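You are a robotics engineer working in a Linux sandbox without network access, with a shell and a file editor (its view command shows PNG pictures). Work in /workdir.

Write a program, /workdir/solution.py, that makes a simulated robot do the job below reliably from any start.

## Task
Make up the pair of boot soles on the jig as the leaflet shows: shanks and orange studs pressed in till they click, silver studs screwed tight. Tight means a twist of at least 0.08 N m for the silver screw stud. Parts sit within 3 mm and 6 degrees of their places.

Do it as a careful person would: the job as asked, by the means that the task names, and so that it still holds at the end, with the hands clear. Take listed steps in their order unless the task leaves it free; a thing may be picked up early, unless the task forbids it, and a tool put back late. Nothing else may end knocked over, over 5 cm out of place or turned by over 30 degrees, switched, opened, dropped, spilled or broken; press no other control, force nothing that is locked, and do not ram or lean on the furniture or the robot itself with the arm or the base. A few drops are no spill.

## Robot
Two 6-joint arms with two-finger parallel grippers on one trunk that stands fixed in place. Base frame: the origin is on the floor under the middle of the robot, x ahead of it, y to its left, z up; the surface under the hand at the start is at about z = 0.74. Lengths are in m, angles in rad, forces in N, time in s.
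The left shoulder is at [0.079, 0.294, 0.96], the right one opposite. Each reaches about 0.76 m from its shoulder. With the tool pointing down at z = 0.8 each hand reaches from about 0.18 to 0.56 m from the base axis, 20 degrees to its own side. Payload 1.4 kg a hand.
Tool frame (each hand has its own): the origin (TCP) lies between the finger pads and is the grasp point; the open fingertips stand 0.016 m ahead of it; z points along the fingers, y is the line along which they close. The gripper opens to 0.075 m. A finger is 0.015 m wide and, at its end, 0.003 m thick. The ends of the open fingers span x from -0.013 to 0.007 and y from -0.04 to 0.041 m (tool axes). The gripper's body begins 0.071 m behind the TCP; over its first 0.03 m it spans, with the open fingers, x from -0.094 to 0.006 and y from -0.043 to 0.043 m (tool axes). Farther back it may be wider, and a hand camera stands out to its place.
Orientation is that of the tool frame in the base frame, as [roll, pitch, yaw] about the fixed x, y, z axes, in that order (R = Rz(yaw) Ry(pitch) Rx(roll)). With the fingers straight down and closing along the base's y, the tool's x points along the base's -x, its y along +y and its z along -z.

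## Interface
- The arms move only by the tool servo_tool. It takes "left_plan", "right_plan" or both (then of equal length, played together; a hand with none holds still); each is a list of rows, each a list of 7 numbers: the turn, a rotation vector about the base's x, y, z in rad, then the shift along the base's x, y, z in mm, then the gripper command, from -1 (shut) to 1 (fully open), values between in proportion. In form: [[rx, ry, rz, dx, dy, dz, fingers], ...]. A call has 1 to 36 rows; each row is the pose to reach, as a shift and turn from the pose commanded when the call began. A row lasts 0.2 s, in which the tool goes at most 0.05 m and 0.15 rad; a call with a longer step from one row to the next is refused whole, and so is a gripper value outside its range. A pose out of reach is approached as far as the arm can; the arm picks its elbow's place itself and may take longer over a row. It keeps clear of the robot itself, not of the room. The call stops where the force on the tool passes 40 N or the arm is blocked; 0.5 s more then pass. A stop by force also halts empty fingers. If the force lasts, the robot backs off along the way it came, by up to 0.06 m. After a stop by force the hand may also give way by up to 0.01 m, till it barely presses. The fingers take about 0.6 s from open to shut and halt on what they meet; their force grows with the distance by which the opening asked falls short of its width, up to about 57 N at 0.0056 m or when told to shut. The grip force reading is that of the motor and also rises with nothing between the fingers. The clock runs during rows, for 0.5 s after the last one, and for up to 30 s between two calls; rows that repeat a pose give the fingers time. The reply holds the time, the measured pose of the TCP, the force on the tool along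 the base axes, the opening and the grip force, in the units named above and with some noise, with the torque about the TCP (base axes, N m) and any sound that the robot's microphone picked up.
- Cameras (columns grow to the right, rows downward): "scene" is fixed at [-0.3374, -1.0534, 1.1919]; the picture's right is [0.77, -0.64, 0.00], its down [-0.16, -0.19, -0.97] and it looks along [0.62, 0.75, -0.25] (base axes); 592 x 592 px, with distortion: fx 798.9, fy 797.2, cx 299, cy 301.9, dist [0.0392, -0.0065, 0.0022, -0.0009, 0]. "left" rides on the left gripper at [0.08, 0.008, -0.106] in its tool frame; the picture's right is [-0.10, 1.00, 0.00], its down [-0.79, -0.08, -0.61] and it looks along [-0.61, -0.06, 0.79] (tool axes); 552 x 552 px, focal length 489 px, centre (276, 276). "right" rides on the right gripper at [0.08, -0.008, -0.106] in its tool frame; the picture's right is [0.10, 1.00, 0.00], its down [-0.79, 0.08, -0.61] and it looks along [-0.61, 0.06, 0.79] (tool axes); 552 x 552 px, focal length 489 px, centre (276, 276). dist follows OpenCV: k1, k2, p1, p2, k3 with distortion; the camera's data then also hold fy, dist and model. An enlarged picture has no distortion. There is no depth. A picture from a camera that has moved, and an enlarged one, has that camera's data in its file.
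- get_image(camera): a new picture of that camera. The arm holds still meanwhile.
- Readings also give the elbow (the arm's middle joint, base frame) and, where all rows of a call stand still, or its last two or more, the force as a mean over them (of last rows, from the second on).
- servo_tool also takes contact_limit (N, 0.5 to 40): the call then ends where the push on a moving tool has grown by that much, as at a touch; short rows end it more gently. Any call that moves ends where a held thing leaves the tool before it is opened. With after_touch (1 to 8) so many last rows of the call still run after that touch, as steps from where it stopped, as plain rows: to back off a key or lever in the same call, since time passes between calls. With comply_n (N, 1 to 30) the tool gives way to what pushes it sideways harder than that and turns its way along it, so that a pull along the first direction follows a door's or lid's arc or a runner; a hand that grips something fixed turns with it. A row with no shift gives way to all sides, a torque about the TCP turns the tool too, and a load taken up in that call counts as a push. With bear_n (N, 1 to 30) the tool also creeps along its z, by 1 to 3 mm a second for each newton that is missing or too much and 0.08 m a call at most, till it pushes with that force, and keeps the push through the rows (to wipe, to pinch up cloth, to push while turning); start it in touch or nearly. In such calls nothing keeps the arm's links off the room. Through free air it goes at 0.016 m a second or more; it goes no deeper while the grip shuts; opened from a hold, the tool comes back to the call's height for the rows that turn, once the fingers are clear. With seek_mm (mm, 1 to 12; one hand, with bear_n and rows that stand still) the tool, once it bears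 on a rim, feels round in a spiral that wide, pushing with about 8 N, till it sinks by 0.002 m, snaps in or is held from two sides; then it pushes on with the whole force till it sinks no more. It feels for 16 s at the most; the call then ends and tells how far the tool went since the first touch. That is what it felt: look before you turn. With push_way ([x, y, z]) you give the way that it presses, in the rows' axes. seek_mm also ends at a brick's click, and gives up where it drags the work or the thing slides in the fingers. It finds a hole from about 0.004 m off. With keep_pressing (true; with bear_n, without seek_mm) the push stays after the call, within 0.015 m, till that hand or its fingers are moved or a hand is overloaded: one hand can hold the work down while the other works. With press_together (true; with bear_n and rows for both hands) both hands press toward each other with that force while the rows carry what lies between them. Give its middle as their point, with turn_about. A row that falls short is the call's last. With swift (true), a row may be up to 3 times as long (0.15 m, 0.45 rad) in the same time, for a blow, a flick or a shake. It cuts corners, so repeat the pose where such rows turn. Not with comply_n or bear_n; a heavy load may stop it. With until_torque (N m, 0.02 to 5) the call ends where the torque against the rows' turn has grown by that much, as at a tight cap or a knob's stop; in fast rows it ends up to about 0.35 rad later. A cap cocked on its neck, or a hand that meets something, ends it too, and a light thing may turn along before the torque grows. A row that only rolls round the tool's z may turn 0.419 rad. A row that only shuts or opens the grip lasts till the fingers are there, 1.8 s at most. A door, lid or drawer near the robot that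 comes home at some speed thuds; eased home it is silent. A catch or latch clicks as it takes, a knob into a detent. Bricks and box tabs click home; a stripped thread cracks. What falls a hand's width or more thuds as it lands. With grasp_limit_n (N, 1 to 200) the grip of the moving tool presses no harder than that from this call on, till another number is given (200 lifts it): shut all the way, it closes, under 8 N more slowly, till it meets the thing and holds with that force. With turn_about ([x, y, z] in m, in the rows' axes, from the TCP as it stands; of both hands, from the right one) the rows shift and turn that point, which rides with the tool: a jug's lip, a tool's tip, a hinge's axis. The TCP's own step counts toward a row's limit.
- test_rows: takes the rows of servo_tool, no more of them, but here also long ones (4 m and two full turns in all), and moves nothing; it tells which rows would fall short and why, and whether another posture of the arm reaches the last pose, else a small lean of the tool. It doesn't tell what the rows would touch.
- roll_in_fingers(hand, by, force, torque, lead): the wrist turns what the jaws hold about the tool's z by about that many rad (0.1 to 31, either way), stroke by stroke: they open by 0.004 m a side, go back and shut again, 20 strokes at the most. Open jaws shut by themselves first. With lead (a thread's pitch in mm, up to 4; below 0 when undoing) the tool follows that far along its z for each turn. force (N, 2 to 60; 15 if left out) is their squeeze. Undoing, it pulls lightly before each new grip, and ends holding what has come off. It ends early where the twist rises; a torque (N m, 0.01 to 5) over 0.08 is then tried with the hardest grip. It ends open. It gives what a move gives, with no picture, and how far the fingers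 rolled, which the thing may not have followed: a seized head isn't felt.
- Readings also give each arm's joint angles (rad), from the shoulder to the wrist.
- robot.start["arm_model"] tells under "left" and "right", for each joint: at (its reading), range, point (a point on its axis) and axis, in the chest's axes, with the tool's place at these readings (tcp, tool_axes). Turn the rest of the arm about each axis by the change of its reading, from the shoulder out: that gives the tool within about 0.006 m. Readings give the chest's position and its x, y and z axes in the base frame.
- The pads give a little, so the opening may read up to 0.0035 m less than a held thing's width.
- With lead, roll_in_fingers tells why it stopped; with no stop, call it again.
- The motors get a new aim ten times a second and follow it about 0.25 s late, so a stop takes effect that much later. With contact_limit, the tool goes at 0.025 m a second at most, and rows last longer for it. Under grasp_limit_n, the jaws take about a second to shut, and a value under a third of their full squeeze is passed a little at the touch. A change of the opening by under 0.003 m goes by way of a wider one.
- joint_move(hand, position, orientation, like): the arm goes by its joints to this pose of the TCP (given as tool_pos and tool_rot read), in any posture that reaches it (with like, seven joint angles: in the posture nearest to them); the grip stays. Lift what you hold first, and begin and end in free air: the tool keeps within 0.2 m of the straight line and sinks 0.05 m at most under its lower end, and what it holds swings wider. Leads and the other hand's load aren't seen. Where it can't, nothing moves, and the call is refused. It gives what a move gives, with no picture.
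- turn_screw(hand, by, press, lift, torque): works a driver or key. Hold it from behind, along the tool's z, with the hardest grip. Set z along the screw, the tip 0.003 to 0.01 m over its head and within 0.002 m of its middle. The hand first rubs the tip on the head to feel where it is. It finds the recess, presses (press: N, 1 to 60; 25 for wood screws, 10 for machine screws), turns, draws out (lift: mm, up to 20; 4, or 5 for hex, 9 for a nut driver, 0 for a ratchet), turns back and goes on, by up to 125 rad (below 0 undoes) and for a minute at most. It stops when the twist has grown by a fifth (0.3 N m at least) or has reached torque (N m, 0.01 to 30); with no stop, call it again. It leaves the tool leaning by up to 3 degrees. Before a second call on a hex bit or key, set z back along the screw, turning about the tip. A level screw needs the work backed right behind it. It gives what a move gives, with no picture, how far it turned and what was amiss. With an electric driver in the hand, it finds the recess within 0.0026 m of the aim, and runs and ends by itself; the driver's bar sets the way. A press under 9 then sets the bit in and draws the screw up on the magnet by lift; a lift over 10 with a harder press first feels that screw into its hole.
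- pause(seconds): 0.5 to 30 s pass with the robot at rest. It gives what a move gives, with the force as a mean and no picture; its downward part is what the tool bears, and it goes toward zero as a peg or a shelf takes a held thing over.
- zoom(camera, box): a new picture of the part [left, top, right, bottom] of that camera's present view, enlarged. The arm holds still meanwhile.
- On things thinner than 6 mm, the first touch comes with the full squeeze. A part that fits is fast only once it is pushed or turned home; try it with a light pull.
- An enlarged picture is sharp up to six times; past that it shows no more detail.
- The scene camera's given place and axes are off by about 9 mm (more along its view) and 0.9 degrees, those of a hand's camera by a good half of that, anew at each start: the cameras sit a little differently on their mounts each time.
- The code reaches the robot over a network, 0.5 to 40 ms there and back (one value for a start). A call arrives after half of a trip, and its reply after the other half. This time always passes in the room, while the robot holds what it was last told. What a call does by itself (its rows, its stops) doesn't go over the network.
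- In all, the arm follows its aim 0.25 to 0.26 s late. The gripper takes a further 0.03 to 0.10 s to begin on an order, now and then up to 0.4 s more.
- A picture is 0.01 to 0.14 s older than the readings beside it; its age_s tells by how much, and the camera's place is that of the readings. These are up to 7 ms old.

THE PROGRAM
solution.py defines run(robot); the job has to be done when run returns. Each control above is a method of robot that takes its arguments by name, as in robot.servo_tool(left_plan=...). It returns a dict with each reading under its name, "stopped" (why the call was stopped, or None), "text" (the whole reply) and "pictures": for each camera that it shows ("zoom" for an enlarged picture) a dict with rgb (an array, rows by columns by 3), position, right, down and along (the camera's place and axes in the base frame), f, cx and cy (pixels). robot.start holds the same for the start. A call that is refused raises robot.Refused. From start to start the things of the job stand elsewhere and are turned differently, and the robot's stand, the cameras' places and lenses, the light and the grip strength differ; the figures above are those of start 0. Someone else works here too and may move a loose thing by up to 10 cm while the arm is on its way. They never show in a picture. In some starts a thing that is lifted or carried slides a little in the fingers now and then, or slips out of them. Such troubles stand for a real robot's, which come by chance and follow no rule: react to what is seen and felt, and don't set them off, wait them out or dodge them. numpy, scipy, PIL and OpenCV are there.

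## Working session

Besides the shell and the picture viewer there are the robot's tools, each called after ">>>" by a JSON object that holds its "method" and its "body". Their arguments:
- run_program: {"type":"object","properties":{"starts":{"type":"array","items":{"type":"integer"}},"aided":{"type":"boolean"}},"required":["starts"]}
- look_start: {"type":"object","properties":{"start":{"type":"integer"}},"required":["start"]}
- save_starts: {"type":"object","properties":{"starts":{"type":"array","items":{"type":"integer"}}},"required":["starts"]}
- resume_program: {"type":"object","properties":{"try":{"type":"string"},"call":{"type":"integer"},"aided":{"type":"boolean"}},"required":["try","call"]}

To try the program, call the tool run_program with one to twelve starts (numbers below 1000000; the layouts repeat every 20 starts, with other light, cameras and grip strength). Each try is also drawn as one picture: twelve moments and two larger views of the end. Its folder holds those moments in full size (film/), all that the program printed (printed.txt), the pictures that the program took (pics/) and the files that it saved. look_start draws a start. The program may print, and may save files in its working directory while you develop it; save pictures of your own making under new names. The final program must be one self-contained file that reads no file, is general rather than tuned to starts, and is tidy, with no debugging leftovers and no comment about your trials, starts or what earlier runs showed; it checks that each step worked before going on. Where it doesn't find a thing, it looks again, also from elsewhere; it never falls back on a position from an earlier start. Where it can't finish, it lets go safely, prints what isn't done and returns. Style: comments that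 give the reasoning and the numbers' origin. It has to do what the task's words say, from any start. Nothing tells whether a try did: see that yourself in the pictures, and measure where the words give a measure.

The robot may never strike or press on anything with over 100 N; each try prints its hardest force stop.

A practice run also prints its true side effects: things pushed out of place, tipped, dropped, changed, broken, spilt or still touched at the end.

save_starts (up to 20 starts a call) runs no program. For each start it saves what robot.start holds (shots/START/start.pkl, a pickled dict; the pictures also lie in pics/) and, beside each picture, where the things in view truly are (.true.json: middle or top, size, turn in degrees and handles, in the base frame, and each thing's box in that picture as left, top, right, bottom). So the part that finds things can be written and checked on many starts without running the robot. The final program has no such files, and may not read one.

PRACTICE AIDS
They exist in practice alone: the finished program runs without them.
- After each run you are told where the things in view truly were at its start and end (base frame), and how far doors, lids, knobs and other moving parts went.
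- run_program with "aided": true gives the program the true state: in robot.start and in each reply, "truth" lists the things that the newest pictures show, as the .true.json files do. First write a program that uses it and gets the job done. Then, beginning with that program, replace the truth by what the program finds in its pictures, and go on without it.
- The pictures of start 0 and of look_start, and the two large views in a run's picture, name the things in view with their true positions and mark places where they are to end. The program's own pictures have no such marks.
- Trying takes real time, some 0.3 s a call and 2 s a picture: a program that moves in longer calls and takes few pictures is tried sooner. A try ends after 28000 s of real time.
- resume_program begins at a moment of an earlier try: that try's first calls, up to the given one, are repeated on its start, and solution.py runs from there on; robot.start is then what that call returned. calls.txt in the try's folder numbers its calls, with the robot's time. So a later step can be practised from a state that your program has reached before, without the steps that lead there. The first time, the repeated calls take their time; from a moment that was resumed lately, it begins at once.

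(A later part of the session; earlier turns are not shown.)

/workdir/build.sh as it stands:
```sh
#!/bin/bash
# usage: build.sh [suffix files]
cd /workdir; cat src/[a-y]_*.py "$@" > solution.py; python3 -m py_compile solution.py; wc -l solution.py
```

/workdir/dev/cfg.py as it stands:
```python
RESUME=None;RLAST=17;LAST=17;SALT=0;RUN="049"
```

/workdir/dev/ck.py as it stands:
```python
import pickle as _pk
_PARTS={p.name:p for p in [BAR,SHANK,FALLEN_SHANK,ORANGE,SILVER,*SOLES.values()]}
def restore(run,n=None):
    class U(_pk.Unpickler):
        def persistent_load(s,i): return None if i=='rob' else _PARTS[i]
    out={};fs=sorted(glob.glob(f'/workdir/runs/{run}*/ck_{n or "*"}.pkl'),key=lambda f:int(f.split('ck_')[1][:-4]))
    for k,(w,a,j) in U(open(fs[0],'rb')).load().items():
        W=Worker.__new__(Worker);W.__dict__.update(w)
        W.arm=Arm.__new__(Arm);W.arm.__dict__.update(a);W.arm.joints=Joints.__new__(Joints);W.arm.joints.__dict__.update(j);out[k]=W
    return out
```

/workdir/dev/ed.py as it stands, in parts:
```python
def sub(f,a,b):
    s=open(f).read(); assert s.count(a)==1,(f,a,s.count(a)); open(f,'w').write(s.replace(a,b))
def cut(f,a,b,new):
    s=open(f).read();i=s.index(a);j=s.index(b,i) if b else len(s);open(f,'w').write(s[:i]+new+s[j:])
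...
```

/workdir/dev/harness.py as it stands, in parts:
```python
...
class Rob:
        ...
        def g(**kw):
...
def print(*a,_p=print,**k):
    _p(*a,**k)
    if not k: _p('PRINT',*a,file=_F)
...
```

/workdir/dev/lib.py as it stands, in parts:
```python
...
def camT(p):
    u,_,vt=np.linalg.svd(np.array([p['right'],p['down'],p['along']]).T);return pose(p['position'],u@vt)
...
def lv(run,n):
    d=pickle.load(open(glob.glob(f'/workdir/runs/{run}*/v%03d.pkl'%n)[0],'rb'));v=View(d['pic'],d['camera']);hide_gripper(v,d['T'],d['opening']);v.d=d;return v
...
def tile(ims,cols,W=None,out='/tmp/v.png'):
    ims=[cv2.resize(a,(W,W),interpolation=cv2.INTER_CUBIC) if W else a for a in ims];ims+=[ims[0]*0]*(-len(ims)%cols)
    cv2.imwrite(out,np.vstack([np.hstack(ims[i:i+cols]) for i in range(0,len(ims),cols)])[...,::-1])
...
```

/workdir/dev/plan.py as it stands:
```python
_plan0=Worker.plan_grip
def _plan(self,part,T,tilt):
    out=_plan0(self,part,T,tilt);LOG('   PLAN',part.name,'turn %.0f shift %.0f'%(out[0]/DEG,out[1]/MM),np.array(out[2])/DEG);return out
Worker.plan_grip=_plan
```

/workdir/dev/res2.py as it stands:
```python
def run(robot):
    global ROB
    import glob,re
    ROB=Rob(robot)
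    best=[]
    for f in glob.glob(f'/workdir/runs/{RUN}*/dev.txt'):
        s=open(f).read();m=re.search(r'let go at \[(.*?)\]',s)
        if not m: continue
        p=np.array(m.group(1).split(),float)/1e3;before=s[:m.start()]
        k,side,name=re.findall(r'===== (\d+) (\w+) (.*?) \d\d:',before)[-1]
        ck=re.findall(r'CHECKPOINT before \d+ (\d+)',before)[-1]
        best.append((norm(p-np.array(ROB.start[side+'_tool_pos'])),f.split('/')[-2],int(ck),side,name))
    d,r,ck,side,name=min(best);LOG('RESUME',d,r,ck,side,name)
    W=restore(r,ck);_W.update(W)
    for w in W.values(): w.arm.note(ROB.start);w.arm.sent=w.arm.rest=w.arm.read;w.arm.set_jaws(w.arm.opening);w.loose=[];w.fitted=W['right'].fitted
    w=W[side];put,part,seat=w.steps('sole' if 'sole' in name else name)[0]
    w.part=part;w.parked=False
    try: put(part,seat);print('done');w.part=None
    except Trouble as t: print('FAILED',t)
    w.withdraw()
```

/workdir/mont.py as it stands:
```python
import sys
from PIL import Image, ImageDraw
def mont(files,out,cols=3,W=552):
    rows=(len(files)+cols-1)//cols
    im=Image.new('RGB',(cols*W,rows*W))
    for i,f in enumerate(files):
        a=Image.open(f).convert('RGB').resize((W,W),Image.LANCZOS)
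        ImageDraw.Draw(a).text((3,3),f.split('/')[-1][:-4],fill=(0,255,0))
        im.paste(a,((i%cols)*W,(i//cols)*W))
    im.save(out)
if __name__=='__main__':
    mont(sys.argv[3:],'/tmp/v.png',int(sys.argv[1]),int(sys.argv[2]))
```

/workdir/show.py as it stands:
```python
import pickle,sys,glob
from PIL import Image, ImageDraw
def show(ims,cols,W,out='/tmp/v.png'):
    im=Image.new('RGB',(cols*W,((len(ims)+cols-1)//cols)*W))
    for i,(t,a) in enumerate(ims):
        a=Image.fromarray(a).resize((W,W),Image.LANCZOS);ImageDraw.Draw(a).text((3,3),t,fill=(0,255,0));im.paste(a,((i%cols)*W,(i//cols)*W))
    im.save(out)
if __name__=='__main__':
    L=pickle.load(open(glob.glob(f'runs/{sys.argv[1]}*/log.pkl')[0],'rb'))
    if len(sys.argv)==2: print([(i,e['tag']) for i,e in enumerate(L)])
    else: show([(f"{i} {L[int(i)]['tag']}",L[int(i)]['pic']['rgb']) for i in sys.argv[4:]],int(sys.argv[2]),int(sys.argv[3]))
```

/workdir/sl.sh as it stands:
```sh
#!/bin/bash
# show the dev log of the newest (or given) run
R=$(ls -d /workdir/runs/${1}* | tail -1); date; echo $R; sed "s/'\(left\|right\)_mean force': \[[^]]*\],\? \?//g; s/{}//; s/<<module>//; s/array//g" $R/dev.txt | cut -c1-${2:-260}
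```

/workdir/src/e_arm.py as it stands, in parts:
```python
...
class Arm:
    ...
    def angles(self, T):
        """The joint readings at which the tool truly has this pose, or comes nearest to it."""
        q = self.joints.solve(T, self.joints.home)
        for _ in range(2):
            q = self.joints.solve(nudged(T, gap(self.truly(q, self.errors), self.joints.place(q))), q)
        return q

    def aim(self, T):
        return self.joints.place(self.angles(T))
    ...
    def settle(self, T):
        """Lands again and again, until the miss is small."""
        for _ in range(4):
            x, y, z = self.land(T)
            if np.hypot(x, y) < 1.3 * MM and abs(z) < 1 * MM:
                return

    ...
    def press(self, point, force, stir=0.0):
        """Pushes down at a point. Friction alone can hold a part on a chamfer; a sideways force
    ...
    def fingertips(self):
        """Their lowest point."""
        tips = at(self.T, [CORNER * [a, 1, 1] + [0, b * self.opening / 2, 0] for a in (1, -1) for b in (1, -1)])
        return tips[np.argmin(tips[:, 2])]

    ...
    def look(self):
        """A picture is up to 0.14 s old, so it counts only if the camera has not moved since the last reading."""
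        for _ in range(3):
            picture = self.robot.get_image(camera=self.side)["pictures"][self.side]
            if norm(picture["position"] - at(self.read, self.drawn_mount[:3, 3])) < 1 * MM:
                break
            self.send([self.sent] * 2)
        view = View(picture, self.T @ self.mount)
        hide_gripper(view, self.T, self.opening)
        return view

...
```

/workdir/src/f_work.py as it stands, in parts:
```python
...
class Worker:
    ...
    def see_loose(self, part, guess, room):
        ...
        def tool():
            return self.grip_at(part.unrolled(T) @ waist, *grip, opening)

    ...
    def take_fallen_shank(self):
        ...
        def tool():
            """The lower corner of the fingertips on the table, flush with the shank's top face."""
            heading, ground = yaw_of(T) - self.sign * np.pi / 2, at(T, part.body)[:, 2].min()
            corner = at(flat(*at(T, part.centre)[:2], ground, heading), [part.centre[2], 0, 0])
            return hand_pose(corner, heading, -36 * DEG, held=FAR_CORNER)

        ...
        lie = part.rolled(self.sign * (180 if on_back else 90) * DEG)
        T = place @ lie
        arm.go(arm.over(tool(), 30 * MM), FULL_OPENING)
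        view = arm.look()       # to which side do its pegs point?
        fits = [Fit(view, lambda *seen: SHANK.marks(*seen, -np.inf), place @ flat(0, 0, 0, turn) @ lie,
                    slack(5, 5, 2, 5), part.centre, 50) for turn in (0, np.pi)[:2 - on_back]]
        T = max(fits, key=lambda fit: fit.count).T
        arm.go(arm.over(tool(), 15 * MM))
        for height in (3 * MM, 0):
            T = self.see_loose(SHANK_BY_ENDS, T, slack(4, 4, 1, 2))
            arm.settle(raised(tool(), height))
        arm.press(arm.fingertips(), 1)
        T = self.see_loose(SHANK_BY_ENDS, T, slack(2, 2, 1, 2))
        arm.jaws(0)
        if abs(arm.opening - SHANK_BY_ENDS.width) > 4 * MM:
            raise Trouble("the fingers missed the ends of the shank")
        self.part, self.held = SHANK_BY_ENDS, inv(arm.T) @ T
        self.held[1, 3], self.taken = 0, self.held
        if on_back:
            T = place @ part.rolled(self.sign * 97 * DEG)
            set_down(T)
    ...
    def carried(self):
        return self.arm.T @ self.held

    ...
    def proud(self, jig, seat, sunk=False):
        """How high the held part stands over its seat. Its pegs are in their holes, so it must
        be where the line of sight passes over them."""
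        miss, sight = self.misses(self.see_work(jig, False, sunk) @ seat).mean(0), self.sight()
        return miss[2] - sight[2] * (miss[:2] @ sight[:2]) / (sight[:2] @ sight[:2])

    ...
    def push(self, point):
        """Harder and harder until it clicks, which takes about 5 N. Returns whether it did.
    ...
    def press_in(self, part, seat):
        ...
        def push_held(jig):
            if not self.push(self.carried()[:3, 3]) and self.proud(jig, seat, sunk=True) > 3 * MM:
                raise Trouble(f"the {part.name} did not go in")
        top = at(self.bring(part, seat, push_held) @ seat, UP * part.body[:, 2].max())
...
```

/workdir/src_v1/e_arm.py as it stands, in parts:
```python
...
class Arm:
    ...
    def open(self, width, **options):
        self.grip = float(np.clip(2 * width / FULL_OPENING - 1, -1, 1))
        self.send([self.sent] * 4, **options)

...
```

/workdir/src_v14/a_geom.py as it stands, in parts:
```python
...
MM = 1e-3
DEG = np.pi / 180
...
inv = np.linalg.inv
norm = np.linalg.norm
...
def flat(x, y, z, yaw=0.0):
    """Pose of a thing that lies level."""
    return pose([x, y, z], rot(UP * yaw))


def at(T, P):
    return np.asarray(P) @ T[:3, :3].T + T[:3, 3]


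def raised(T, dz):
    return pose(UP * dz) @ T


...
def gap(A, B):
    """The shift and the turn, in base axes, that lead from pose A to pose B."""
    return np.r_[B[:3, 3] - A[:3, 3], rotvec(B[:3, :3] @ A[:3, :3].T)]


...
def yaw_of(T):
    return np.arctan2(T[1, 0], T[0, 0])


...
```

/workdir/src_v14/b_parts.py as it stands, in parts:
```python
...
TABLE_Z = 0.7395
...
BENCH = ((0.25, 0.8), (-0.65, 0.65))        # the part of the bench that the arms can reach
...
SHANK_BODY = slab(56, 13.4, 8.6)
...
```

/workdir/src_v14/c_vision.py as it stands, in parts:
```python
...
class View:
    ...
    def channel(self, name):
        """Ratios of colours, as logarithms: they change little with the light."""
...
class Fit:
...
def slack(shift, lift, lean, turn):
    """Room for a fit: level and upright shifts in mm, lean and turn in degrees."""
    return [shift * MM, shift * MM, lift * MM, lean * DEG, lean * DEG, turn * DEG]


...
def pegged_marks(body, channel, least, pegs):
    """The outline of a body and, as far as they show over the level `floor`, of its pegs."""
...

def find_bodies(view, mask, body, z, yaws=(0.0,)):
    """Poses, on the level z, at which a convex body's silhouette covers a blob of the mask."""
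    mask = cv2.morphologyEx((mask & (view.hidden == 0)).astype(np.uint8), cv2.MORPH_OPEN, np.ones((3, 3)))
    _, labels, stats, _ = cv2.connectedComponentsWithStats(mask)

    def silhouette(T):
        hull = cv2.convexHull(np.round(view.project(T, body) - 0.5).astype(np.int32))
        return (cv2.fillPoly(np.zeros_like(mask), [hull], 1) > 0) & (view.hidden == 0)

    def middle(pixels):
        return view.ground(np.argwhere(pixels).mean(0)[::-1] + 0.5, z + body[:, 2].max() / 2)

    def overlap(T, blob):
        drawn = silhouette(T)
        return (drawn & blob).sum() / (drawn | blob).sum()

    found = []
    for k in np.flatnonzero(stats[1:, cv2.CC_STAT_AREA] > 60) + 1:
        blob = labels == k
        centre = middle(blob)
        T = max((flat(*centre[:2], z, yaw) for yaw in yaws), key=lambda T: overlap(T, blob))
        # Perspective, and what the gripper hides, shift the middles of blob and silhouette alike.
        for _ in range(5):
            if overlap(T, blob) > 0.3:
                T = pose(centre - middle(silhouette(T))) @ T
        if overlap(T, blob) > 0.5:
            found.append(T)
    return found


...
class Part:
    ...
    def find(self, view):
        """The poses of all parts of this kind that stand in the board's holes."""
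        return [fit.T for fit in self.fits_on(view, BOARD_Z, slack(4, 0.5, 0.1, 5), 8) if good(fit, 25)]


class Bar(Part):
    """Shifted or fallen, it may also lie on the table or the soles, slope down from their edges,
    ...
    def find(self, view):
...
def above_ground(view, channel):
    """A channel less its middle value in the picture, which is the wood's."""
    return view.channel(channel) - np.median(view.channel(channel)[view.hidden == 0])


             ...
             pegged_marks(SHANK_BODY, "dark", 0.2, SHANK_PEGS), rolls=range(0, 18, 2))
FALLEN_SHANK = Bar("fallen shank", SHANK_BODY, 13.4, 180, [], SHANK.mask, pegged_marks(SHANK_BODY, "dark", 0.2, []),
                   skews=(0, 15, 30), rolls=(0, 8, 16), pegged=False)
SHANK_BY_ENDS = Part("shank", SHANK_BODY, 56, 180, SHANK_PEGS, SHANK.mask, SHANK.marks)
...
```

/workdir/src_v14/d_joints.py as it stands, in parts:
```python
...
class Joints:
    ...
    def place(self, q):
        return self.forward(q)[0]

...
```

```bash
cd /workdir; cat > /tmp/t.py <<'EOF'
exec(open('dev/lib.py').read());exec(open('dev/ck.py').read())
for run,base in(('051_start40','049_start40'),('049_start41','049_start41'),('049_start43','049_start43'),('049_start42','049_start42')):
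    W=restore(base);out=[]
    for f in sorted(glob.glob(f'runs/{run}/v*.pkl')):
        d=pickle.load(open(f,'rb'));a=W[d['side']].arm
        m=inv(a.joints.place(d['q']))@camT(d['pic']);g=gap(a.drawn_mount,m)
        out.append((f[-7:-4],d['side'][0],np.round(g[:3]*1e3,1),round(norm(g[3:])/DEG,2)))
    n=np.array([norm(o[2]) for o in out]);print(run,len(out),'pct',np.percentile(n,[50,75,90,100]).round(2),[o for o in out if norm(o[2])>0.7][:6])
EOF
python3 /tmp/t.py; for r in 049_start40 049_start41 049_start42 049_start43 050_start40 051_start40; do echo $r $(grep -c ' look<' runs/$r/dev.txt) $(grep -c ' pic ' runs/$r/dev.txt); done;  ./sl.sh 051_start40 190 | grep -v 'fits_on' | sed -n '125,190p' | sed 's/doubt \[[^]]*\]//' | grep -v '^#.* pic'
```

```text
051_start40 21 pct [0.62 0.77 0.86 0.97] [('004', 'r', array([ 0.7, -0. ,  0.2]), np.float64(0.14)), ('006', 'r', array([-0.5,  0.5,  0.3]), np.float64(0.07)), ('007', 'r', array([-0.6,  0.4, -0. ]), np.float64(0.08)), ('010', 'r', array([-0.7,  0.4,  0.2]), np.float64(0.11)), ('018', 'r', array([ 0.5,  0.4, -0.5]), np.float64(0.21)), ('020', 'r', array([ 0.4,  0.5, -0.3]), np.float64(0.21))]
049_start41 109 pct [0.47 0.73 0.94 1.57] [('005', 'l', array([ 0.8,  0.2, -0.4]), np.float64(0.13)), ('009', 'r', array([ 0.8,  0.2, -0. ]), np.float64(0.08)), ('013', 'r', array([ 0.8,  0.7, -0.4]), np.float64(0.13)), ('015', 'r', array([ 0.4,  0.6, -0.1]), np.float64(0.12)), ('017', 'r', array([ 0.8,  0.3, -0. ]), np.float64(0.08)), ('019', 'r', array([ 0.8,  0.2, -0.1]), np.float64(0.06))]
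049_start43 134 pct [0.54 0.71 1.14 1.5 ] [('011', 'r', array([0.8, 0. , 0.3]), np.float64(0.05)), ('012', 'r', array([ 0.7,  0.2, -0.1]), np.float64(0.1)), ('018', 'r', array([ 0.7, -0. ,  0.1]), np.float64(0.05)), ('032', 'r', array([ 0.7, -0.2, -0. ]), np.float64(0.04)), ('036', 'r', array([ 0.6, -0.6, -0.1]), np.float64(0.04)), ('037', 'r', array([ 0.8, -0.2, -0.1]), np.float64(0.1))]
049_start42 110 pct [0.35 0.57 0.95 1.31] [('008', 'r', array([ 0.9, -0.3,  0.4]), np.float64(0.06)), ('011', 'r', array([ 0.6, -0.5,  0. ]), np.float64(0.08)), ('012', 'r', array([ 0.7, -0.2,  0.2]), np.float64(0.03)), ('015', 'r', array([ 0.7, -0.5,  0.2]), np.float64(0.08)), ('017', 'r', array([ 0.7,  0.3, -0.4]), np.float64(0.1)), ('018', 'r', array([0.8, 0.1, 0. ]), np.float64(0.08))]
049_start40 3 107
049_start41 29 129
049_start42 28 130
049_start43 56 172
050_start40 0 144
051_start40 3 24
   fit measure share 1.00 n 176 x [-0.0 -0.4 -2.3 -0.3 0.1 -0.1 0.4 -1.3 -1.4]  T [552.2 -46.2 783.3] [-7.0 0.4 0.1]
   fit measure share 1.00 n 176 x [-0.0 -0.1 -0.0 -0.2 0.0 -0.1 0.4 -1.4 -1.4]  T [552.2 -46.3 783.2] [-7.2 0.4 -0.0]
   fit see_jig share 0.85 n 217 x [-1.2 0.8 0.3 -0.1 0.3 0.3 -0.0 0.2 0.9 -0.1]  T [504.2 19.6 751.3] [0.1 0.1 0.3]
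#72 t=354.4  right land<feel<enter  (9, ([1.3, 4.6, -14.1])) -> [561.9 -51.7 786.4] F [-0.8, -0.3, -0.4] M [-0.05, -0.01, 0.01] w 0.0548 57.0   1.7s
   LAND lead [-0.4 0.5 -7.7] [-0.2 -0.2 -0.2] off [1.6 -2.1 1.6] [0.0 -0.3 0.1]
#73 t=355.5  right press<feel<enter  (3, ([-5.1, -4.2, -11.4])) -> [560.8 -52.1 782.3] F [3.2, -0.1, 1.7] M [-0.01, 0.08, 0.01] w 0.0548 57.0   1.4s
   PRESS (2,)  moved [-1.2 0.1 -4.0] [-0.1 0.5 0.1]
#75 t=356.5  right look<see_work<feel  (2, ([0.0, 0.0, 0.0])) -> [560.8 -52.4 781.9] F [-0.3, 0.1, 1.9] M [-0.02, 0.01, 0.03] w 0.0548 56.9   1.4s
   fit measure share 0.94 n 154 x [-0.2 0.3 0.0 0.2 0.0 -0.1 0.6 -1.3 -0.4]  T [554.5 -42.7 766.2] [-6.8 0.1 0.2]
   fit see_jig share 0.68 n 154 x [-0.1 -0.8 -0.6 -0.1 0.0 0.0 -0.0 -0.2 0.9 -0.1]  T [504.1 18.8 750.8] [0.0 0.1 0.3]
   fit see_jig share 0.69 n 155 x [-0.1 -0.8 -0.6 -0.1 0.0 0.0 -0.0 -0.2 0.9 -0.1]  T [504.0 18.7 750.8] [0.0 0.1 0.3]
   fit see_jig share 0.69 n 156 x [-0.1 -0.8 -0.6 -0.1 0.0 0.0 -0.0 -0.2 0.9 -0.1]  T [504.0 18.7 750.8] [0.0 0.1 0.3]
   MISS shank [[-2.6, -5.3, 6.7], [-2.7, -5.3, 6.6]] lean [0.1 0.1 -0.1] held [4.8 0.2 16.9] tilt 51.1
#77 t=359.2  right land<enter<once  (10, ([5.4, 10.4, 9.9])) -> [559.3 -45.5 783.1] F [-2.7, -1.2, 0.0] M [0.0, 0.02, 0.02] w 0.0548 56.9   2.5s
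   LAND lead [0.7 0.2 -7.0] [-0.3 -0.4 -0.2] off [-1.9 0.5 -1.1] [0.3 0.3 0.1]
   fit measure share 0.99 n 176 x [0.2 0.2 -0.0 -0.2 -0.0 0.1 0.4 -1.3 -1.4]  T [553.1 -37.0 767.5] [-6.9 0.3 0.5]
   fit see_jig share 0.79 n 154 x [-0.3 0.5 0.4 -0.1 0.0 0.2 -0.0 -0.2 0.9 -0.1]  T [503.7 19.1 751.2] [-0.1 0.1 0.5]
#79 t=361.9  right land<enter<once  (10, ([0.9, 0.8, 1.2])) -> [560.7 -44.3 785.5] F [-1.6, -0.3, 0.5] M [-0.01, 0.03, 0.04] w 0.0548 56.9   1.8s
   LAND lead [0.8 0.1 -7.5] [-0.6 -0.5 -0.2] off [-0.2 0.3 0.7] [0.3 0.2 -0.0]
   fit measure share 0.99 n 176 x [-0.0 0.2 -0.0 -0.3 -0.0 0.0 0.4 -1.3 -1.5]  T [554.6 -35.8 769.8] [-7.0 0.2 0.5]
   fit see_jig share 0.83 n 161 x [0.1 -0.2 0.0 0.1 0.0 0.0 -0.0 -0.1 0.9 -0.1]  T [503.8 18.9 751.2] [-0.0 0.2 0.5]
#81 t=364.7  right press<enter<once  (11, ([-5.1, -4.3, -11.5])) -> [560.0 -45.8 778.2] F [-1.8, -0.8, 0.9] M [0.0, 0.0, -0.02] w 0.0548 56.5   5.4s
   PRESS (2,) {'stir': 1.5} moved [-1.3 -1.0 -7.3] [-0.8 -0.0 -0.2]
   fit see_jig share 0.69 n 134 x [-0.1 -0.6 -0.1 0.1 -0.1 -0.1 0.0 -0.2 0.9 -0.2]  T [503.7 18.5 751.1] [0.1 0.1 0.4]
   fit see_jig share 0.70 n 135 x [-0.1 -0.6 0.0 0.2 -0.1 -0.2 -0.0 -0.2 0.8 -0.3]  T [503.8 18.4 751.2] [0.1 0.1 0.3]
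   fit see_jig share 0.69 n 134 x [-0.1 -0.6 0.0 0.2 -0.1 -0.2 0.0 -0.2 0.8 -0.3]  T [503.8 18.5 751.2] [0.1 0.1 0.3]
   MISS shank [[-0.4, -0.2, 2.6], [-0.4, -0.2, 2.5]] lean [-0.9 0.1 -0.0] held [5.4 0.1 16.0] tilt 50.6
#83 t=366.2  right press<push<push_held  (4, ([-8.1, -6.5, -16.6])) -> [560.0 -46.4 777.2] F [-3.2, -1.2, 4.2] M [0.01, -0.1, -0.02] w 0.0548 57.5   2.7s
   PRESS (5,)  moved [-0.3 -0.5 -1.0] [-0.1 0.1 -0.1]
#84 t=367.5  right press<push<push_held  (4, ([-7.2, -5.7, -13.5])) -> [559.8 -46.9 776.1] F [-2.6, -1.0, 6.7] M [0.06, -0.14, -0.07] w 0.0548 57.4   2.7s
   PRESS (7.5,)  moved [-0.4 -0.4 -1.1] [-0.5 0.1 0.0]
#85 t=368.8  right press<push<push_held  (4, ([-7.5, -5.8, -13.1])) -> [560.4 -48.2 775.5] F [1.3, -0.6, 9.3] M [0.04, -0.24, -0.13] w 0.0548 57.2   2.8s
   PRESS (10,)  moved [-0.0 -1.4 -0.6] [-0.2 0.1 0.1]
#86 t=370.6  right press<push<push_held  (6, ([22.9, 18.1, 43.2])) -> [560.8 -45.9 778.5] F [-2.3, -1.4, 0.2] M [0.01, -0.01, 0.04] w 0.0548 57.3   3.3s
   PRESS (2,)  moved [1.4 1.9 3.0] [0.4 0.2 0.2]
   fit see_jig share 0.74 n 146 x [0.3 -0.8 0.0 0.2 -0.1 -0.0 0.0 -0.3 0.8 -0.2]  T [504.1 18.2 751.2] [0.1 0.1 0.5]
   MISS shank [[0.2, 0.5, 3.0], [0.2, 0.5, 2.6]] lean [-8.2 0.6 0.1] held [5.4 0.1 16.0] tilt 50.3
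#88 t=371.9  right jaws<let_go<press_in  (3, ([0.0, 0.0, 0.0])) -> [560.6 -45.7 778.8] F [-0.7, -0.2, 1.5] M [0.04, 0.02, 0.04] w 0.0675 0.1   1.5s
#89 t=373.5  right go<poise<push_on_top  (5, ([4.0, 2.4, 34.5])) -> [559.2 -46.5 799.0] F [0.0, 0.0, -2.2] M [-0.01, -0.02, -0.01] w 0.0675 0.0   1.5s
#90 t=376.7  right go<poise<push_on_top  (13, ([-2.8, 5.4, 0.0])) -> [557.7 -39.6 808.3] F [-7.9, -3.5, 0.1] M [0.05, -0.05, 0.04] w 0.0001 38.4   1.7s
#91 t=379.1  right land<settle<poise  (9, ([1.3, 3.3, -17.3])) -> [560.5 -35.3 790.6] F [2.2, 1.1, 0.4] M [-0.02, 0.04, 0.02] w 0.0001 39.3  {'heard': 'snap'} 2.0s
   TEXT ['heard: snap']
   LAND lead [0.5 -1.1 -7.0] [-1.9 2.2 0.3] off [0.6 0.3 -0.5] [0.8 -1.6 -0.1]
#92 t=380.2  right press<push<push_on_top  (3, ([-4.9, -3.2, -9.8])) -> [559.9 -35.9 789.7] F [0.9, -0.8, 1.5] M [0.02, 0.0, 0.0] w 0.0001 39.3   1.2s
   PRESS (2,)  moved [-0.8 -0.2 -0.9] [-0.1 -0.1 -0.3]
PRINT done
#93 t=386.6  right go<withdraw<run  (29, ([-288.8, -39.2, 218.2])) -> [264.7 -80.4 998.4] F [0.4, -0.8, 0.3] M [0.03, 0.04, 0.02] w 0.0001 38.7   3.9s
```

```bash
cd /workdir; python3 - <<'EOF'
import pickle,glob
for f in sorted(glob.glob('runs/049_start42/v0[01]*.pkl'))[:4]:
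    p=pickle.load(open(f,'rb'))['pic'];print({k:v for k,v in p.items() if k!='rgb'})
EOF
./sl.sh 049_start42 190 | sed -n '/TEST/,$p' | sed 's/doubt \[[^]]*\]//' | grep -v 'share 1.00 n 3\|x \[[^ ]* [^ ]* [^ ]* [^ ]* [^ ]* [^ ]* [^ ]* [^ ]* [^ ]* [^ ]*\]' | sed -n 5,50p; python3 mont.py 2 640 runs/049_start42/o075.jpg runs/049_start42/o076.jpg runs/049_start42/o077.jpg runs/049_start42/o078.jpg
```

```text
{'position': array([0.3394, 0.4098, 1.0087]), 'right': array([0.0978, 0.9952, 0.0052]), 'down': array([ 0.7854, -0.0804,  0.6138]), 'along': array([ 0.6112, -0.056 , -0.7896]), 'f': 489.3, 'cx': 276.0, 'cy': 276.0, 'age_s': 0.109}
{'position': array([0.4069, 0.3719, 0.8393]), 'right': array([-0.044 ,  0.9974,  0.0582]), 'down': array([ 0.1751, -0.0497,  0.9833]), 'along': array([ 0.9836,  0.0535, -0.1724]), 'f': 489.3, 'cx': 276.0, 'cy': 276.0, 'age_s': 0.115}
{'position': array([0.3324, 0.044 , 1.0086]), 'right': array([ 0.0649,  0.9976, -0.026 ]), 'down': array([ 0.7818, -0.0346,  0.6226]), 'along': array([ 0.6202, -0.0607, -0.7821]), 'f': 489.3, 'cx': 276.0, 'cy': 276.0, 'age_s': 0.105}
{'position': array([0.5011, 0.1701, 0.935 ]), 'right': array([0.9994, 0.027 , 0.0242]), 'down': array([-0.0039, -0.5825,  0.8128]), 'along': array([ 0.036 , -0.8123, -0.582 ]), 'f': 489.3, 'cx': 276.0, 'cy': 276.0, 'age_s': 0.095}
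#202 pic 74 left ['search', 'locate'] 0.8s
#203 t=325.8  left go<search<locate  (10, ([-33.7, -59.7, 0.5])) -> [435.1 175.4 902.0] F [0.8, -0.5, 0.2] M [0.01, 0.01, -0.02] w 0.0751 0.1   1.8s
#204 pic 75 left ['search', 'locate'] 1.3s
#205 t=329.4  left go<search<locate  (11, ([1.1, 121.7, -0.5])) -> [436.1 297.0 901.0] F [0.5, -0.3, 1.8] M [-0.01, 0.06, -0.01] w 0.0751 0.0   2.5s
#206 pic 76 left ['search', 'locate'] 0.8s
   fit fits_on share 1.00 n 21 x [0.2 0.0 -0.0 0.0 0.0 0.0 -0.2 0.0]  T [514.2 219.8 752.5] [0.0 0.0 0.0]
   fit fits_on share 1.00 n 29 x [0.6 -0.5 0.0 -0.0 0.0 0.0 -0.2 0.0]  T [558.8 225.6 752.5] [-0.0 0.0 0.0]
#207 t=333.1  left go<search<locate  (12, ([99.0, -121.5, 1.3])) -> [535.2 175.2 903.6] F [-1.7, 0.7, 0.3] M [-0.01, 0.02, 0.0] w 0.0751 0.0   2.2s
#208 pic 77 left ['search', 'locate'] 1.0s
   fit fits_on share 1.00 n 49 x [0.1 0.1 -0.0 -0.0 0.0 0.2 -0.1 0.0]  T [553.0 275.0 752.5] [-0.0 0.0 0.2]
   fit fits_on share 1.00 n 45 x [0.2 0.0 -0.0 -0.0 0.0 0.2 -0.1 0.0]  T [559.4 225.4 752.5] [-0.0 0.0 0.2]
#209 t=336.6  left go<search<locate  (11, ([1.1, 121.5, -0.3])) -> [535.9 297.8 903.6] F [0.6, -0.6, 0.8] M [0.03, 0.03, 0.0] w 0.0751 0.0   2.2s
#210 pic 78 left ['search', 'locate'] 1.0s
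   fit fits_on share 0.24 n 8 x [2.1 -0.7 0.0 0.0 -0.0 -0.5 -0.3]  T [909.1 408.6 752.5] [0.0 -0.0 53.5]
   fit fits_on share 0.26 n 9 x [0.1 0.2 -0.0 0.0 -0.0 -1.6 -0.4]  T [936.5 414.0 739.5] [0.0 -0.0 58.4]
   fit fits_on share 0.27 n 9 x [-1.4 4.3 -0.0 0.0 0.0 0.8 -0.1]  T [885.9 408.2 760.5] [-0.0 0.0 66.8]
   fit fits_on share 0.23 n 7 x [0.4 1.5 -1.7 0.2 0.6 0.5 0.0]  T [919.6 412.3 744.8] [-0.2 0.7 60.5]
   fit fits_on share 0.31 n 10 x [0.4 -2.9 -1.8 0.3 1.0 -1.6 -0.0]  T [909.6 414.4 750.2] [78.0 53.2 50.7]
   fit fits_on share 0.33 n 11 x [-0.2 1.4 -2.7 -0.0 2.0 1.0 -0.0]  T [921.2 416.3 743.8] [5.1 -5.8 84.8]
   fit fits_on share 0.63 n 17 x [-1.1 0.1 -0.6 0.8 -2.3 -1.6 0.6]  T [1121.8 196.1 745.8] [0.9 -11.3 -1.5]
   fit fits_on share 0.47 n 15 x [-0.2 -5.0 -2.3 0.1 1.4 -4.4 -0.1]  T [908.7 414.3 748.2] [69.2 72.6 78.1]
   fit fits_on share 0.45 n 14 x [-0.9 0.3 -3.5 0.4 7.0 1.4 0.0]  T [917.6 405.8 743.2] [-5.4 15.5 43.0]
   fit fits_on share 0.81 n 22 x [0.9 -0.9 1.1 -1.0 3.8 0.3 1.1]  T [1121.3 196.6 747.4] [-19.5 -0.5 173.3]
   fit fits_on share 0.48 n 15 x [-0.3 -4.7 -1.5 0.6 2.0 -6.9 -0.2]  T [909.0 410.0 748.5] [77.4 50.0 26.4]
   fit fits_on share 0.31 n 10 x [0.1 1.9 -3.6 0.3 5.1 2.7 -0.1]  T [888.7 408.6 756.9] [-2.7 4.7 68.6]
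   fit fits_on share 0.44 n 14 x [-0.0 -4.8 -2.6 0.6 2.0 -4.3 0.0]  T [878.2 410.0 762.3] [74.0 60.2 53.9]
   fit fits_on share 0.47 n 15 x [-0.4 2.3 -4.5 -0.3 4.4 1.8 0.1]  T [888.2 411.4 756.0] [3.6 -3.9 97.7]
   fit fits_on share 0.72 n 21 x [-1.2 0.0 0.5 0.2 -3.7 0.1 0.9]  T [1092.1 376.7 760.8] [0.9 -12.7 6.0]
   fit fits_on share 0.79 n 23 x [-0.6 0.2 0.8 1.2 -2.5 -4.0 0.7]  T [1078.3 203.3 761.2] [1.5 -11.5 -3.9]
   fit fits_on share 0.41 n 13 x [1.9 -4.1 -0.6 0.5 -1.7 5.2 0.0]  T [874.7 404.2 763.3] [59.7 96.2 106.4]
   fit fits_on share 0.64 n 18 x [-0.2 0.7 0.3 1.7 0.9 -0.2 0.4]  T [1069.7 208.5 767.8] [91.4 -6.1 7.8]
   fit fits_on share 0.48 n 15 x [-0.8 1.1 -3.9 0.4 7.5 1.7 0.1]  T [887.2 401.1 756.8] [-5.5 16.0 43.3]
   fit fits_on share 0.89 n 25 x [0.8 -0.2 1.0 -1.1 2.1 0.4 1.0]  T [1078.6 203.1 761.3] [-17.0 -0.7 173.7]
   fit fits_on share 0.44 n 14 x [-0.0 -5.0 -2.1 0.6 2.5 -6.8 -0.2]  T [878.7 405.6 762.1] [77.4 50.3 26.8]
   fit fits_on share 0.97 n 37 x [1.0 -1.5 0.0 0.0 0.0 -0.6 -0.1 0.0]  T [514.8 219.4 752.5] [0.0 0.0 -0.6]
   fit fits_on share 1.00 n 45 x [0.4 -0.3 -0.0 -0.0 -0.0 0.1 -0.1 0.0]  T [553.1 274.6 752.5] [-0.0 -0.0 0.1]
   fit fits_on share 1.00 n 44 x [0.3 -0.5 -0.0 -0.0 0.0 0.0 -0.2 0.0]  T [559.5 225.0 752.5] [-0.0 0.0 0.0]
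PRINT Trying again: the fallen shank lies out of the left hand's reach.
#211 t=344.6  left go<search<locate  (11, ([-67.5, -62.0, -1.0])) -> [468.1 235.1 901.7] F [0.2, -0.1, -0.2] M [0.02, 0.04, -0.02] w 0.0751 0.1   3.7s
#212 pic 79 left ['search', 'locate'] 1.2s
#213 t=348.1  left go<search<locate  (10, ([-33.7, -59.7, 0.5])) -> [435.4 175.0 902.0] F [0.2, 0.4, -0.1] M [0.0, 0.03, -0.05] w 0.0751 0.1   1.8s
#214 pic 80 left ['search', 'locate'] 0.9s
#215 t=351.6  left go<search<locate  (11, ([1.1, 121.7, -0.5])) -> [435.9 297.2 901.4] F [-1.1, -0.7, 0.5] M [0.0, 0.03, -0.01] w 0.0751 0.1   1.9s
#216 pic 81 left ['search', 'locate'] 0.9s
   fit fits_on share 1.00 n 21 x [0.3 -0.2 -0.0 0.0 0.0 0.1 -0.2 0.0]  T [514.4 219.8 752.5] [0.0 0.0 0.1]
   fit fits_on share 1.00 n 29 x [0.5 -0.4 0.0 -0.0 0.0 0.1 -0.2 0.0]  T [559.0 225.7 752.5] [-0.0 0.0 0.1]
```

View /tmp/v.png

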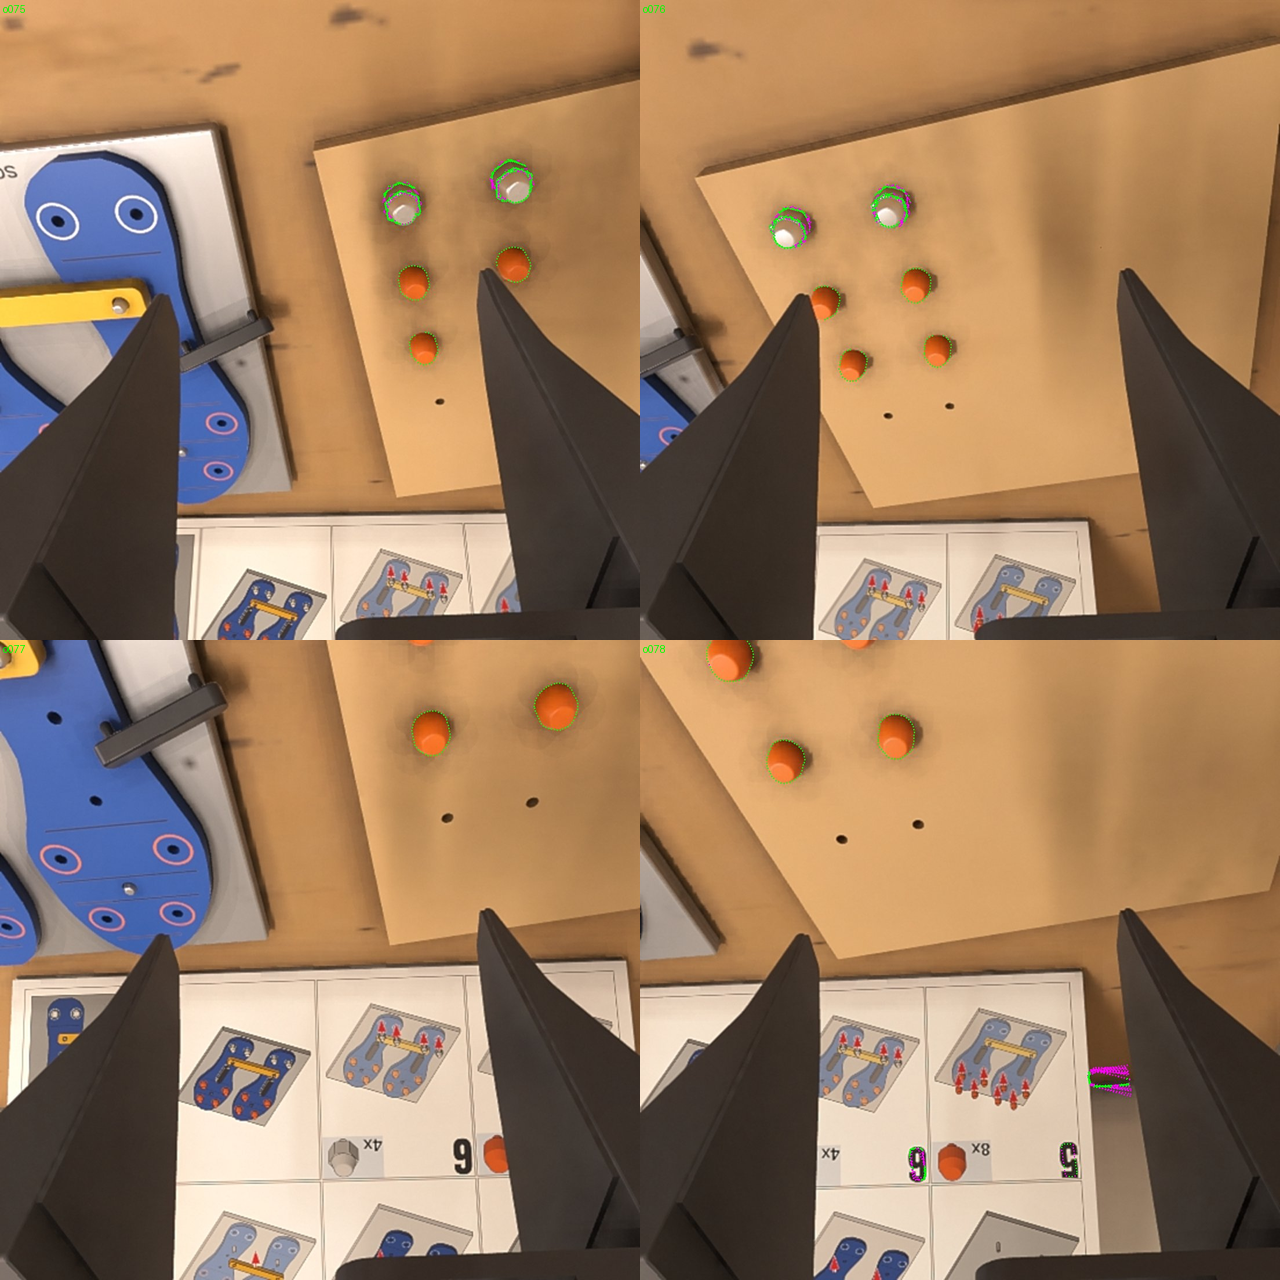

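```bash
cd /workdir; cat > /tmp/t.py <<'EOF'
exec(open('dev/lib.py').read())
ims=[]
for n in (75,77):
    v=lv('049_start42',n);d=above_ground(v,'dark');b=v.channel('blue')
    for m in (d>0.7,(d>0.55)&(b<0.2),(d>0.4)&(b<0.2)):
        A=v.rgb.copy();A[m&(v.hidden==0)]=(255,0,255);ims.append(A)
v=lv('049_start42',77);d=above_ground(v,'dark');b=v.channel('blue')
for u in [(150,70),(120,90),(170,52),(130,88),(100,50),(190,170),(60,100),(400,200)]: print(u,v.rgb[u[1],u[0]],round(d[u[1],u[0]],2),round(b[u[1],u[0]],2))
tile(ims,3,420)
EOF
python3 /tmp/t.py
```

```text
(150, 70) [86 78 74] 0.7 -0.13
(120, 90) [105  97  93] 0.52 -0.11
(170, 52) [85 77 73] 0.71 -0.13
(130, 88) [80 72 70] 0.76 -0.12
(100, 50) [34 33 41] 1.31 0.14
(190, 170) [160 145 133] 0.14 -0.17
(60, 100) [ 77 106 178] 0.04 0.76
(400, 200) [198 148  95] -0.06 -0.67
```

View /tmp/v.png

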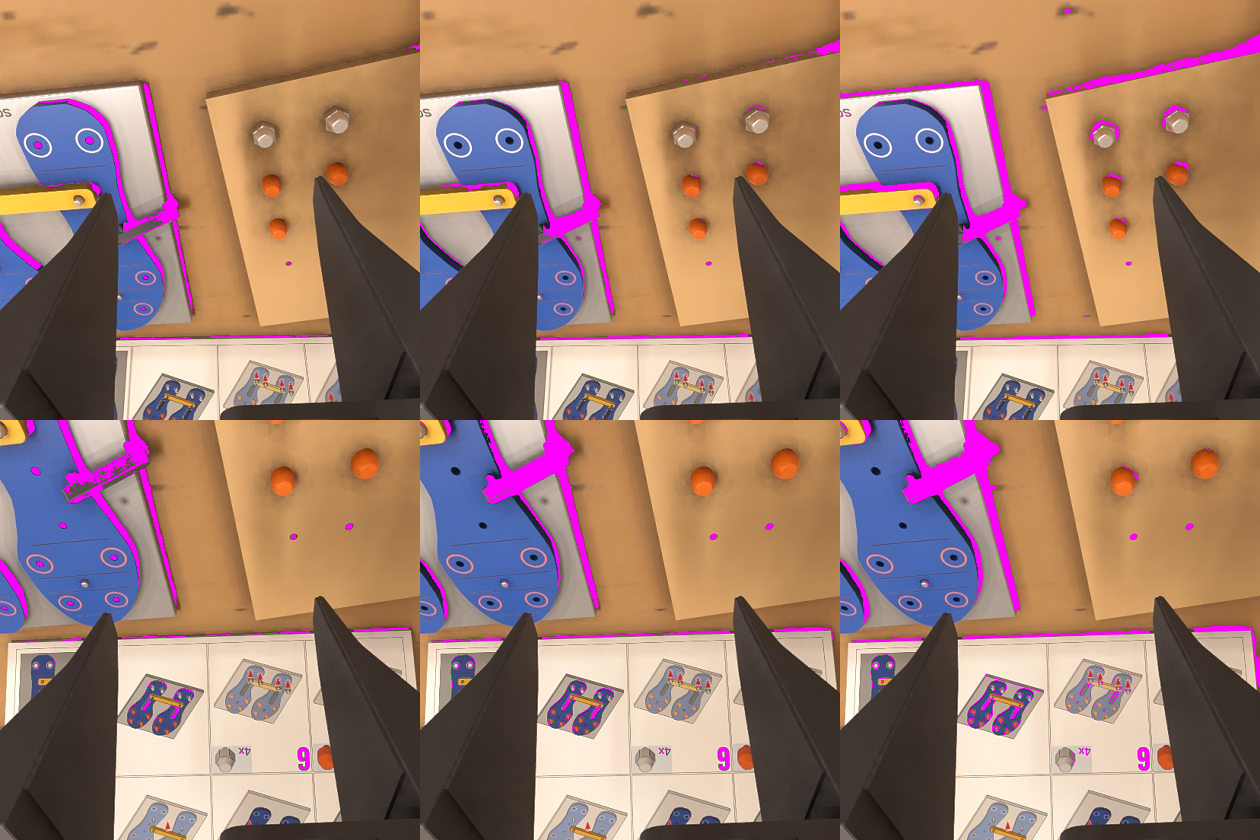

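```bash
cd /workdir; cat > /tmp/e.py <<'EOF'
exec(open('dev/ed.py').read())
sub(E,"self.drawn_mount[:3, 3])) < 1 * MM:","self.drawn_mount[:3, 3])) < 2.5 * MM:")
sub(C,"""    mask = cv2.morphologyEx((mask & (view.hidden == 0)).astype(np.uint8), cv2.MORPH_OPEN, np.ones((3, 3)))
""","""    mask = thicker(mask & (view.hidden == 0), 3).astype(np.uint8)
""")
sub(C,"def find_bodies(",'''def thicker(mask, pixels):
    """A mask without its thin streaks."""
    return cv2.morphologyEx(mask.astype(np.uint8), cv2.MORPH_OPEN, np.ones((pixels, pixels))) > 0


def find_bodies(''')
sub(C,"        if overlap(T, blob) > 0.5:\n","        if overlap(T, blob) > 0.5 and T[0, 3] < BENCH[0][1]:       # farther off it is a figure on the leaflet\n")
cut(C,'FALLEN_SHANK = Bar(','SHANK_BY_ENDS',
'''# Near the jig, the shaded walls of plate and soles are as dark as a shank, but thin or blue.
FALLEN_SHANK = Bar("fallen shank", SHANK_BODY, 13.4, 180, [],
                   lambda v: thicker((above_ground(v, "dark") > 0.55) & (v.channel("blue") < 0.2), 9),
                   pegged_marks(SHANK_BODY, "dark", 0.2, []), skews=(0, 15, 30), rolls=(0, 8, 16), pegged=False)
''')
sub(F,"""            heading, ground = yaw_of(T) - self.sign * np.pi / 2, at(T, part.body)[:, 2].min()
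            corner = at(flat(*at(T, part.centre)[:2], ground, heading), [part.centre[2], 0, 0])
""","""            heading = yaw_of(T) - self.sign * np.pi / 2
            corner = at(flat(*at(T, part.centre)[:2], TABLE_Z, heading), [part.centre[2], 0, 0])
""")
cut(F,"        for height in (3 * MM, 0):","        T = self.see_loose(SHANK_BY_ENDS, T, slack(2, 2, 1, 2))",
"""        for _ in range(2):
            T = self.see_loose(SHANK_BY_ENDS, T, slack(4, 4, 1, 2))
            arm.settle(raised(tool(), 3.5 * MM))
        arm.press(arm.fingertips(), 2)
""")
sub(F,"""            if not self.push(self.carried()[:3, 3]) and self.proud(jig, seat, sunk=True) > 3 * MM:
""","""            limit = 3 * MM if self.part is part else 5 * MM         # held by its ends it leans, and wedges sooner
            if not self.push(self.carried()[:3, 3]) and self.proud(jig, seat, sunk=True) > limit:
""")
EOF
python3 /tmp/e.py; cat > /tmp/t.py <<'EOF'
exec(open('dev/lib.py').read())
for run,ns in(('049_start42',(74,75,76,77,78)),('049_start41',(75,76,77)),('049_start40',(42,48)),('049_start43',range(44,50))):
  for n in ns:
    try: v=lv(run,n)
    except IndexError: continue
    print(run,n,[(np.round(T[:3,3]*1e3),np.round(Rotation.from_matrix(T[:3,:3]).as_euler('xyz')/DEG)) for T in FALLEN_SHANK.find(v)])
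EOF
python3 /tmp/t.py; ./build.sh dev/harness.py dev/cfg.py dev/real.py dev/plan.py dev/res2.py
```

```text
049_start42 74 []
049_start42 75 []
049_start42 76 [(array([483., 455., 740.]), array([   0.,    0., -173.]))]
049_start42 77 []
049_start42 78 []
049_start41 75 []
049_start41 76 [(array([550., 128., 752.]), array([-0.,  0.,  1.]))]
049_start41 77 []
049_start40 42 [(array([ 548., -139.,  739.]), array([ 0.,  0., -2.]))]
049_start40 48 [(array([ 535., -157.,  752.]), array([  0.,   0., 178.]))]
049_start43 44 [(array([622., 240., 747.]), array([-1.,  8., 73.]))]
049_start43 45 [(array([ 613., -296.,  752.]), array([ 0.,  0., 90.]))]
049_start43 47 [(array([ 612., -295.,  752.]), array([-0.,  0., 90.]))]
049_start43 48 [(array([ 612., -296.,  752.]), array([-0.,  0., 90.]))]
049_start43 49 []
1792 solution.py
```

```bash
cd /workdir; cat > /tmp/t.py <<'EOF'
exec(open('dev/lib.py').read())
ims=[]
for run,n in(('049_start42',76),('049_start42',77),('049_start42',75),('049_start43',44),('049_start43',45),('049_start43',49)):
    v=lv(run,n);A=v.rgb.copy();m=FALLEN_SHANK.mask(v)&(v.hidden==0);A[m]=A[m]*0.5+np.array([127,0,127]);ims.append(A)
tile(ims,3,420)
EOF
python3 /tmp/t.py; grep -n 'TEST' -A3 runs/049_start43/dev.txt | cut -c1-100; grep ' pic ' runs/049_start43/dev.txt | sed -n 43,52p
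```

```text
313:PRINT TEST: let go at [558.1 -76.4 826.1]
314-PRINT Trying again: the right arm was stopped: the held thing left the tool.
315-#128 t=235.2  right go<search<locate  (15, array([-96.2, -220.8, 74.5])) -> [457.3 -303.0 901.8]
316-#129 pic 49 right ['search', 'locate'] 0.8s
#108 pic 43 right ['see_work', 'enter'] 1.5s
#110 pic 44 right ['see_work', 'lower'] 1.0s
#114 pic 45 right ['see_loose', 'take'] 0.9s
#116 pic 46 right ['see_loose', 'take'] 1.2s
#118 pic 47 right ['see_loose', 'take'] 0.7s
#120 pic 48 right ['see_loose', 'take'] 1.0s
#129 pic 49 right ['search', 'locate'] 0.8s
#131 pic 50 right ['search', 'locate'] 0.8s
#133 pic 51 right ['see_loose', 'take'] 1.4s
#134 pic 52 right ['see_loose', 'take'] 0.7s
```

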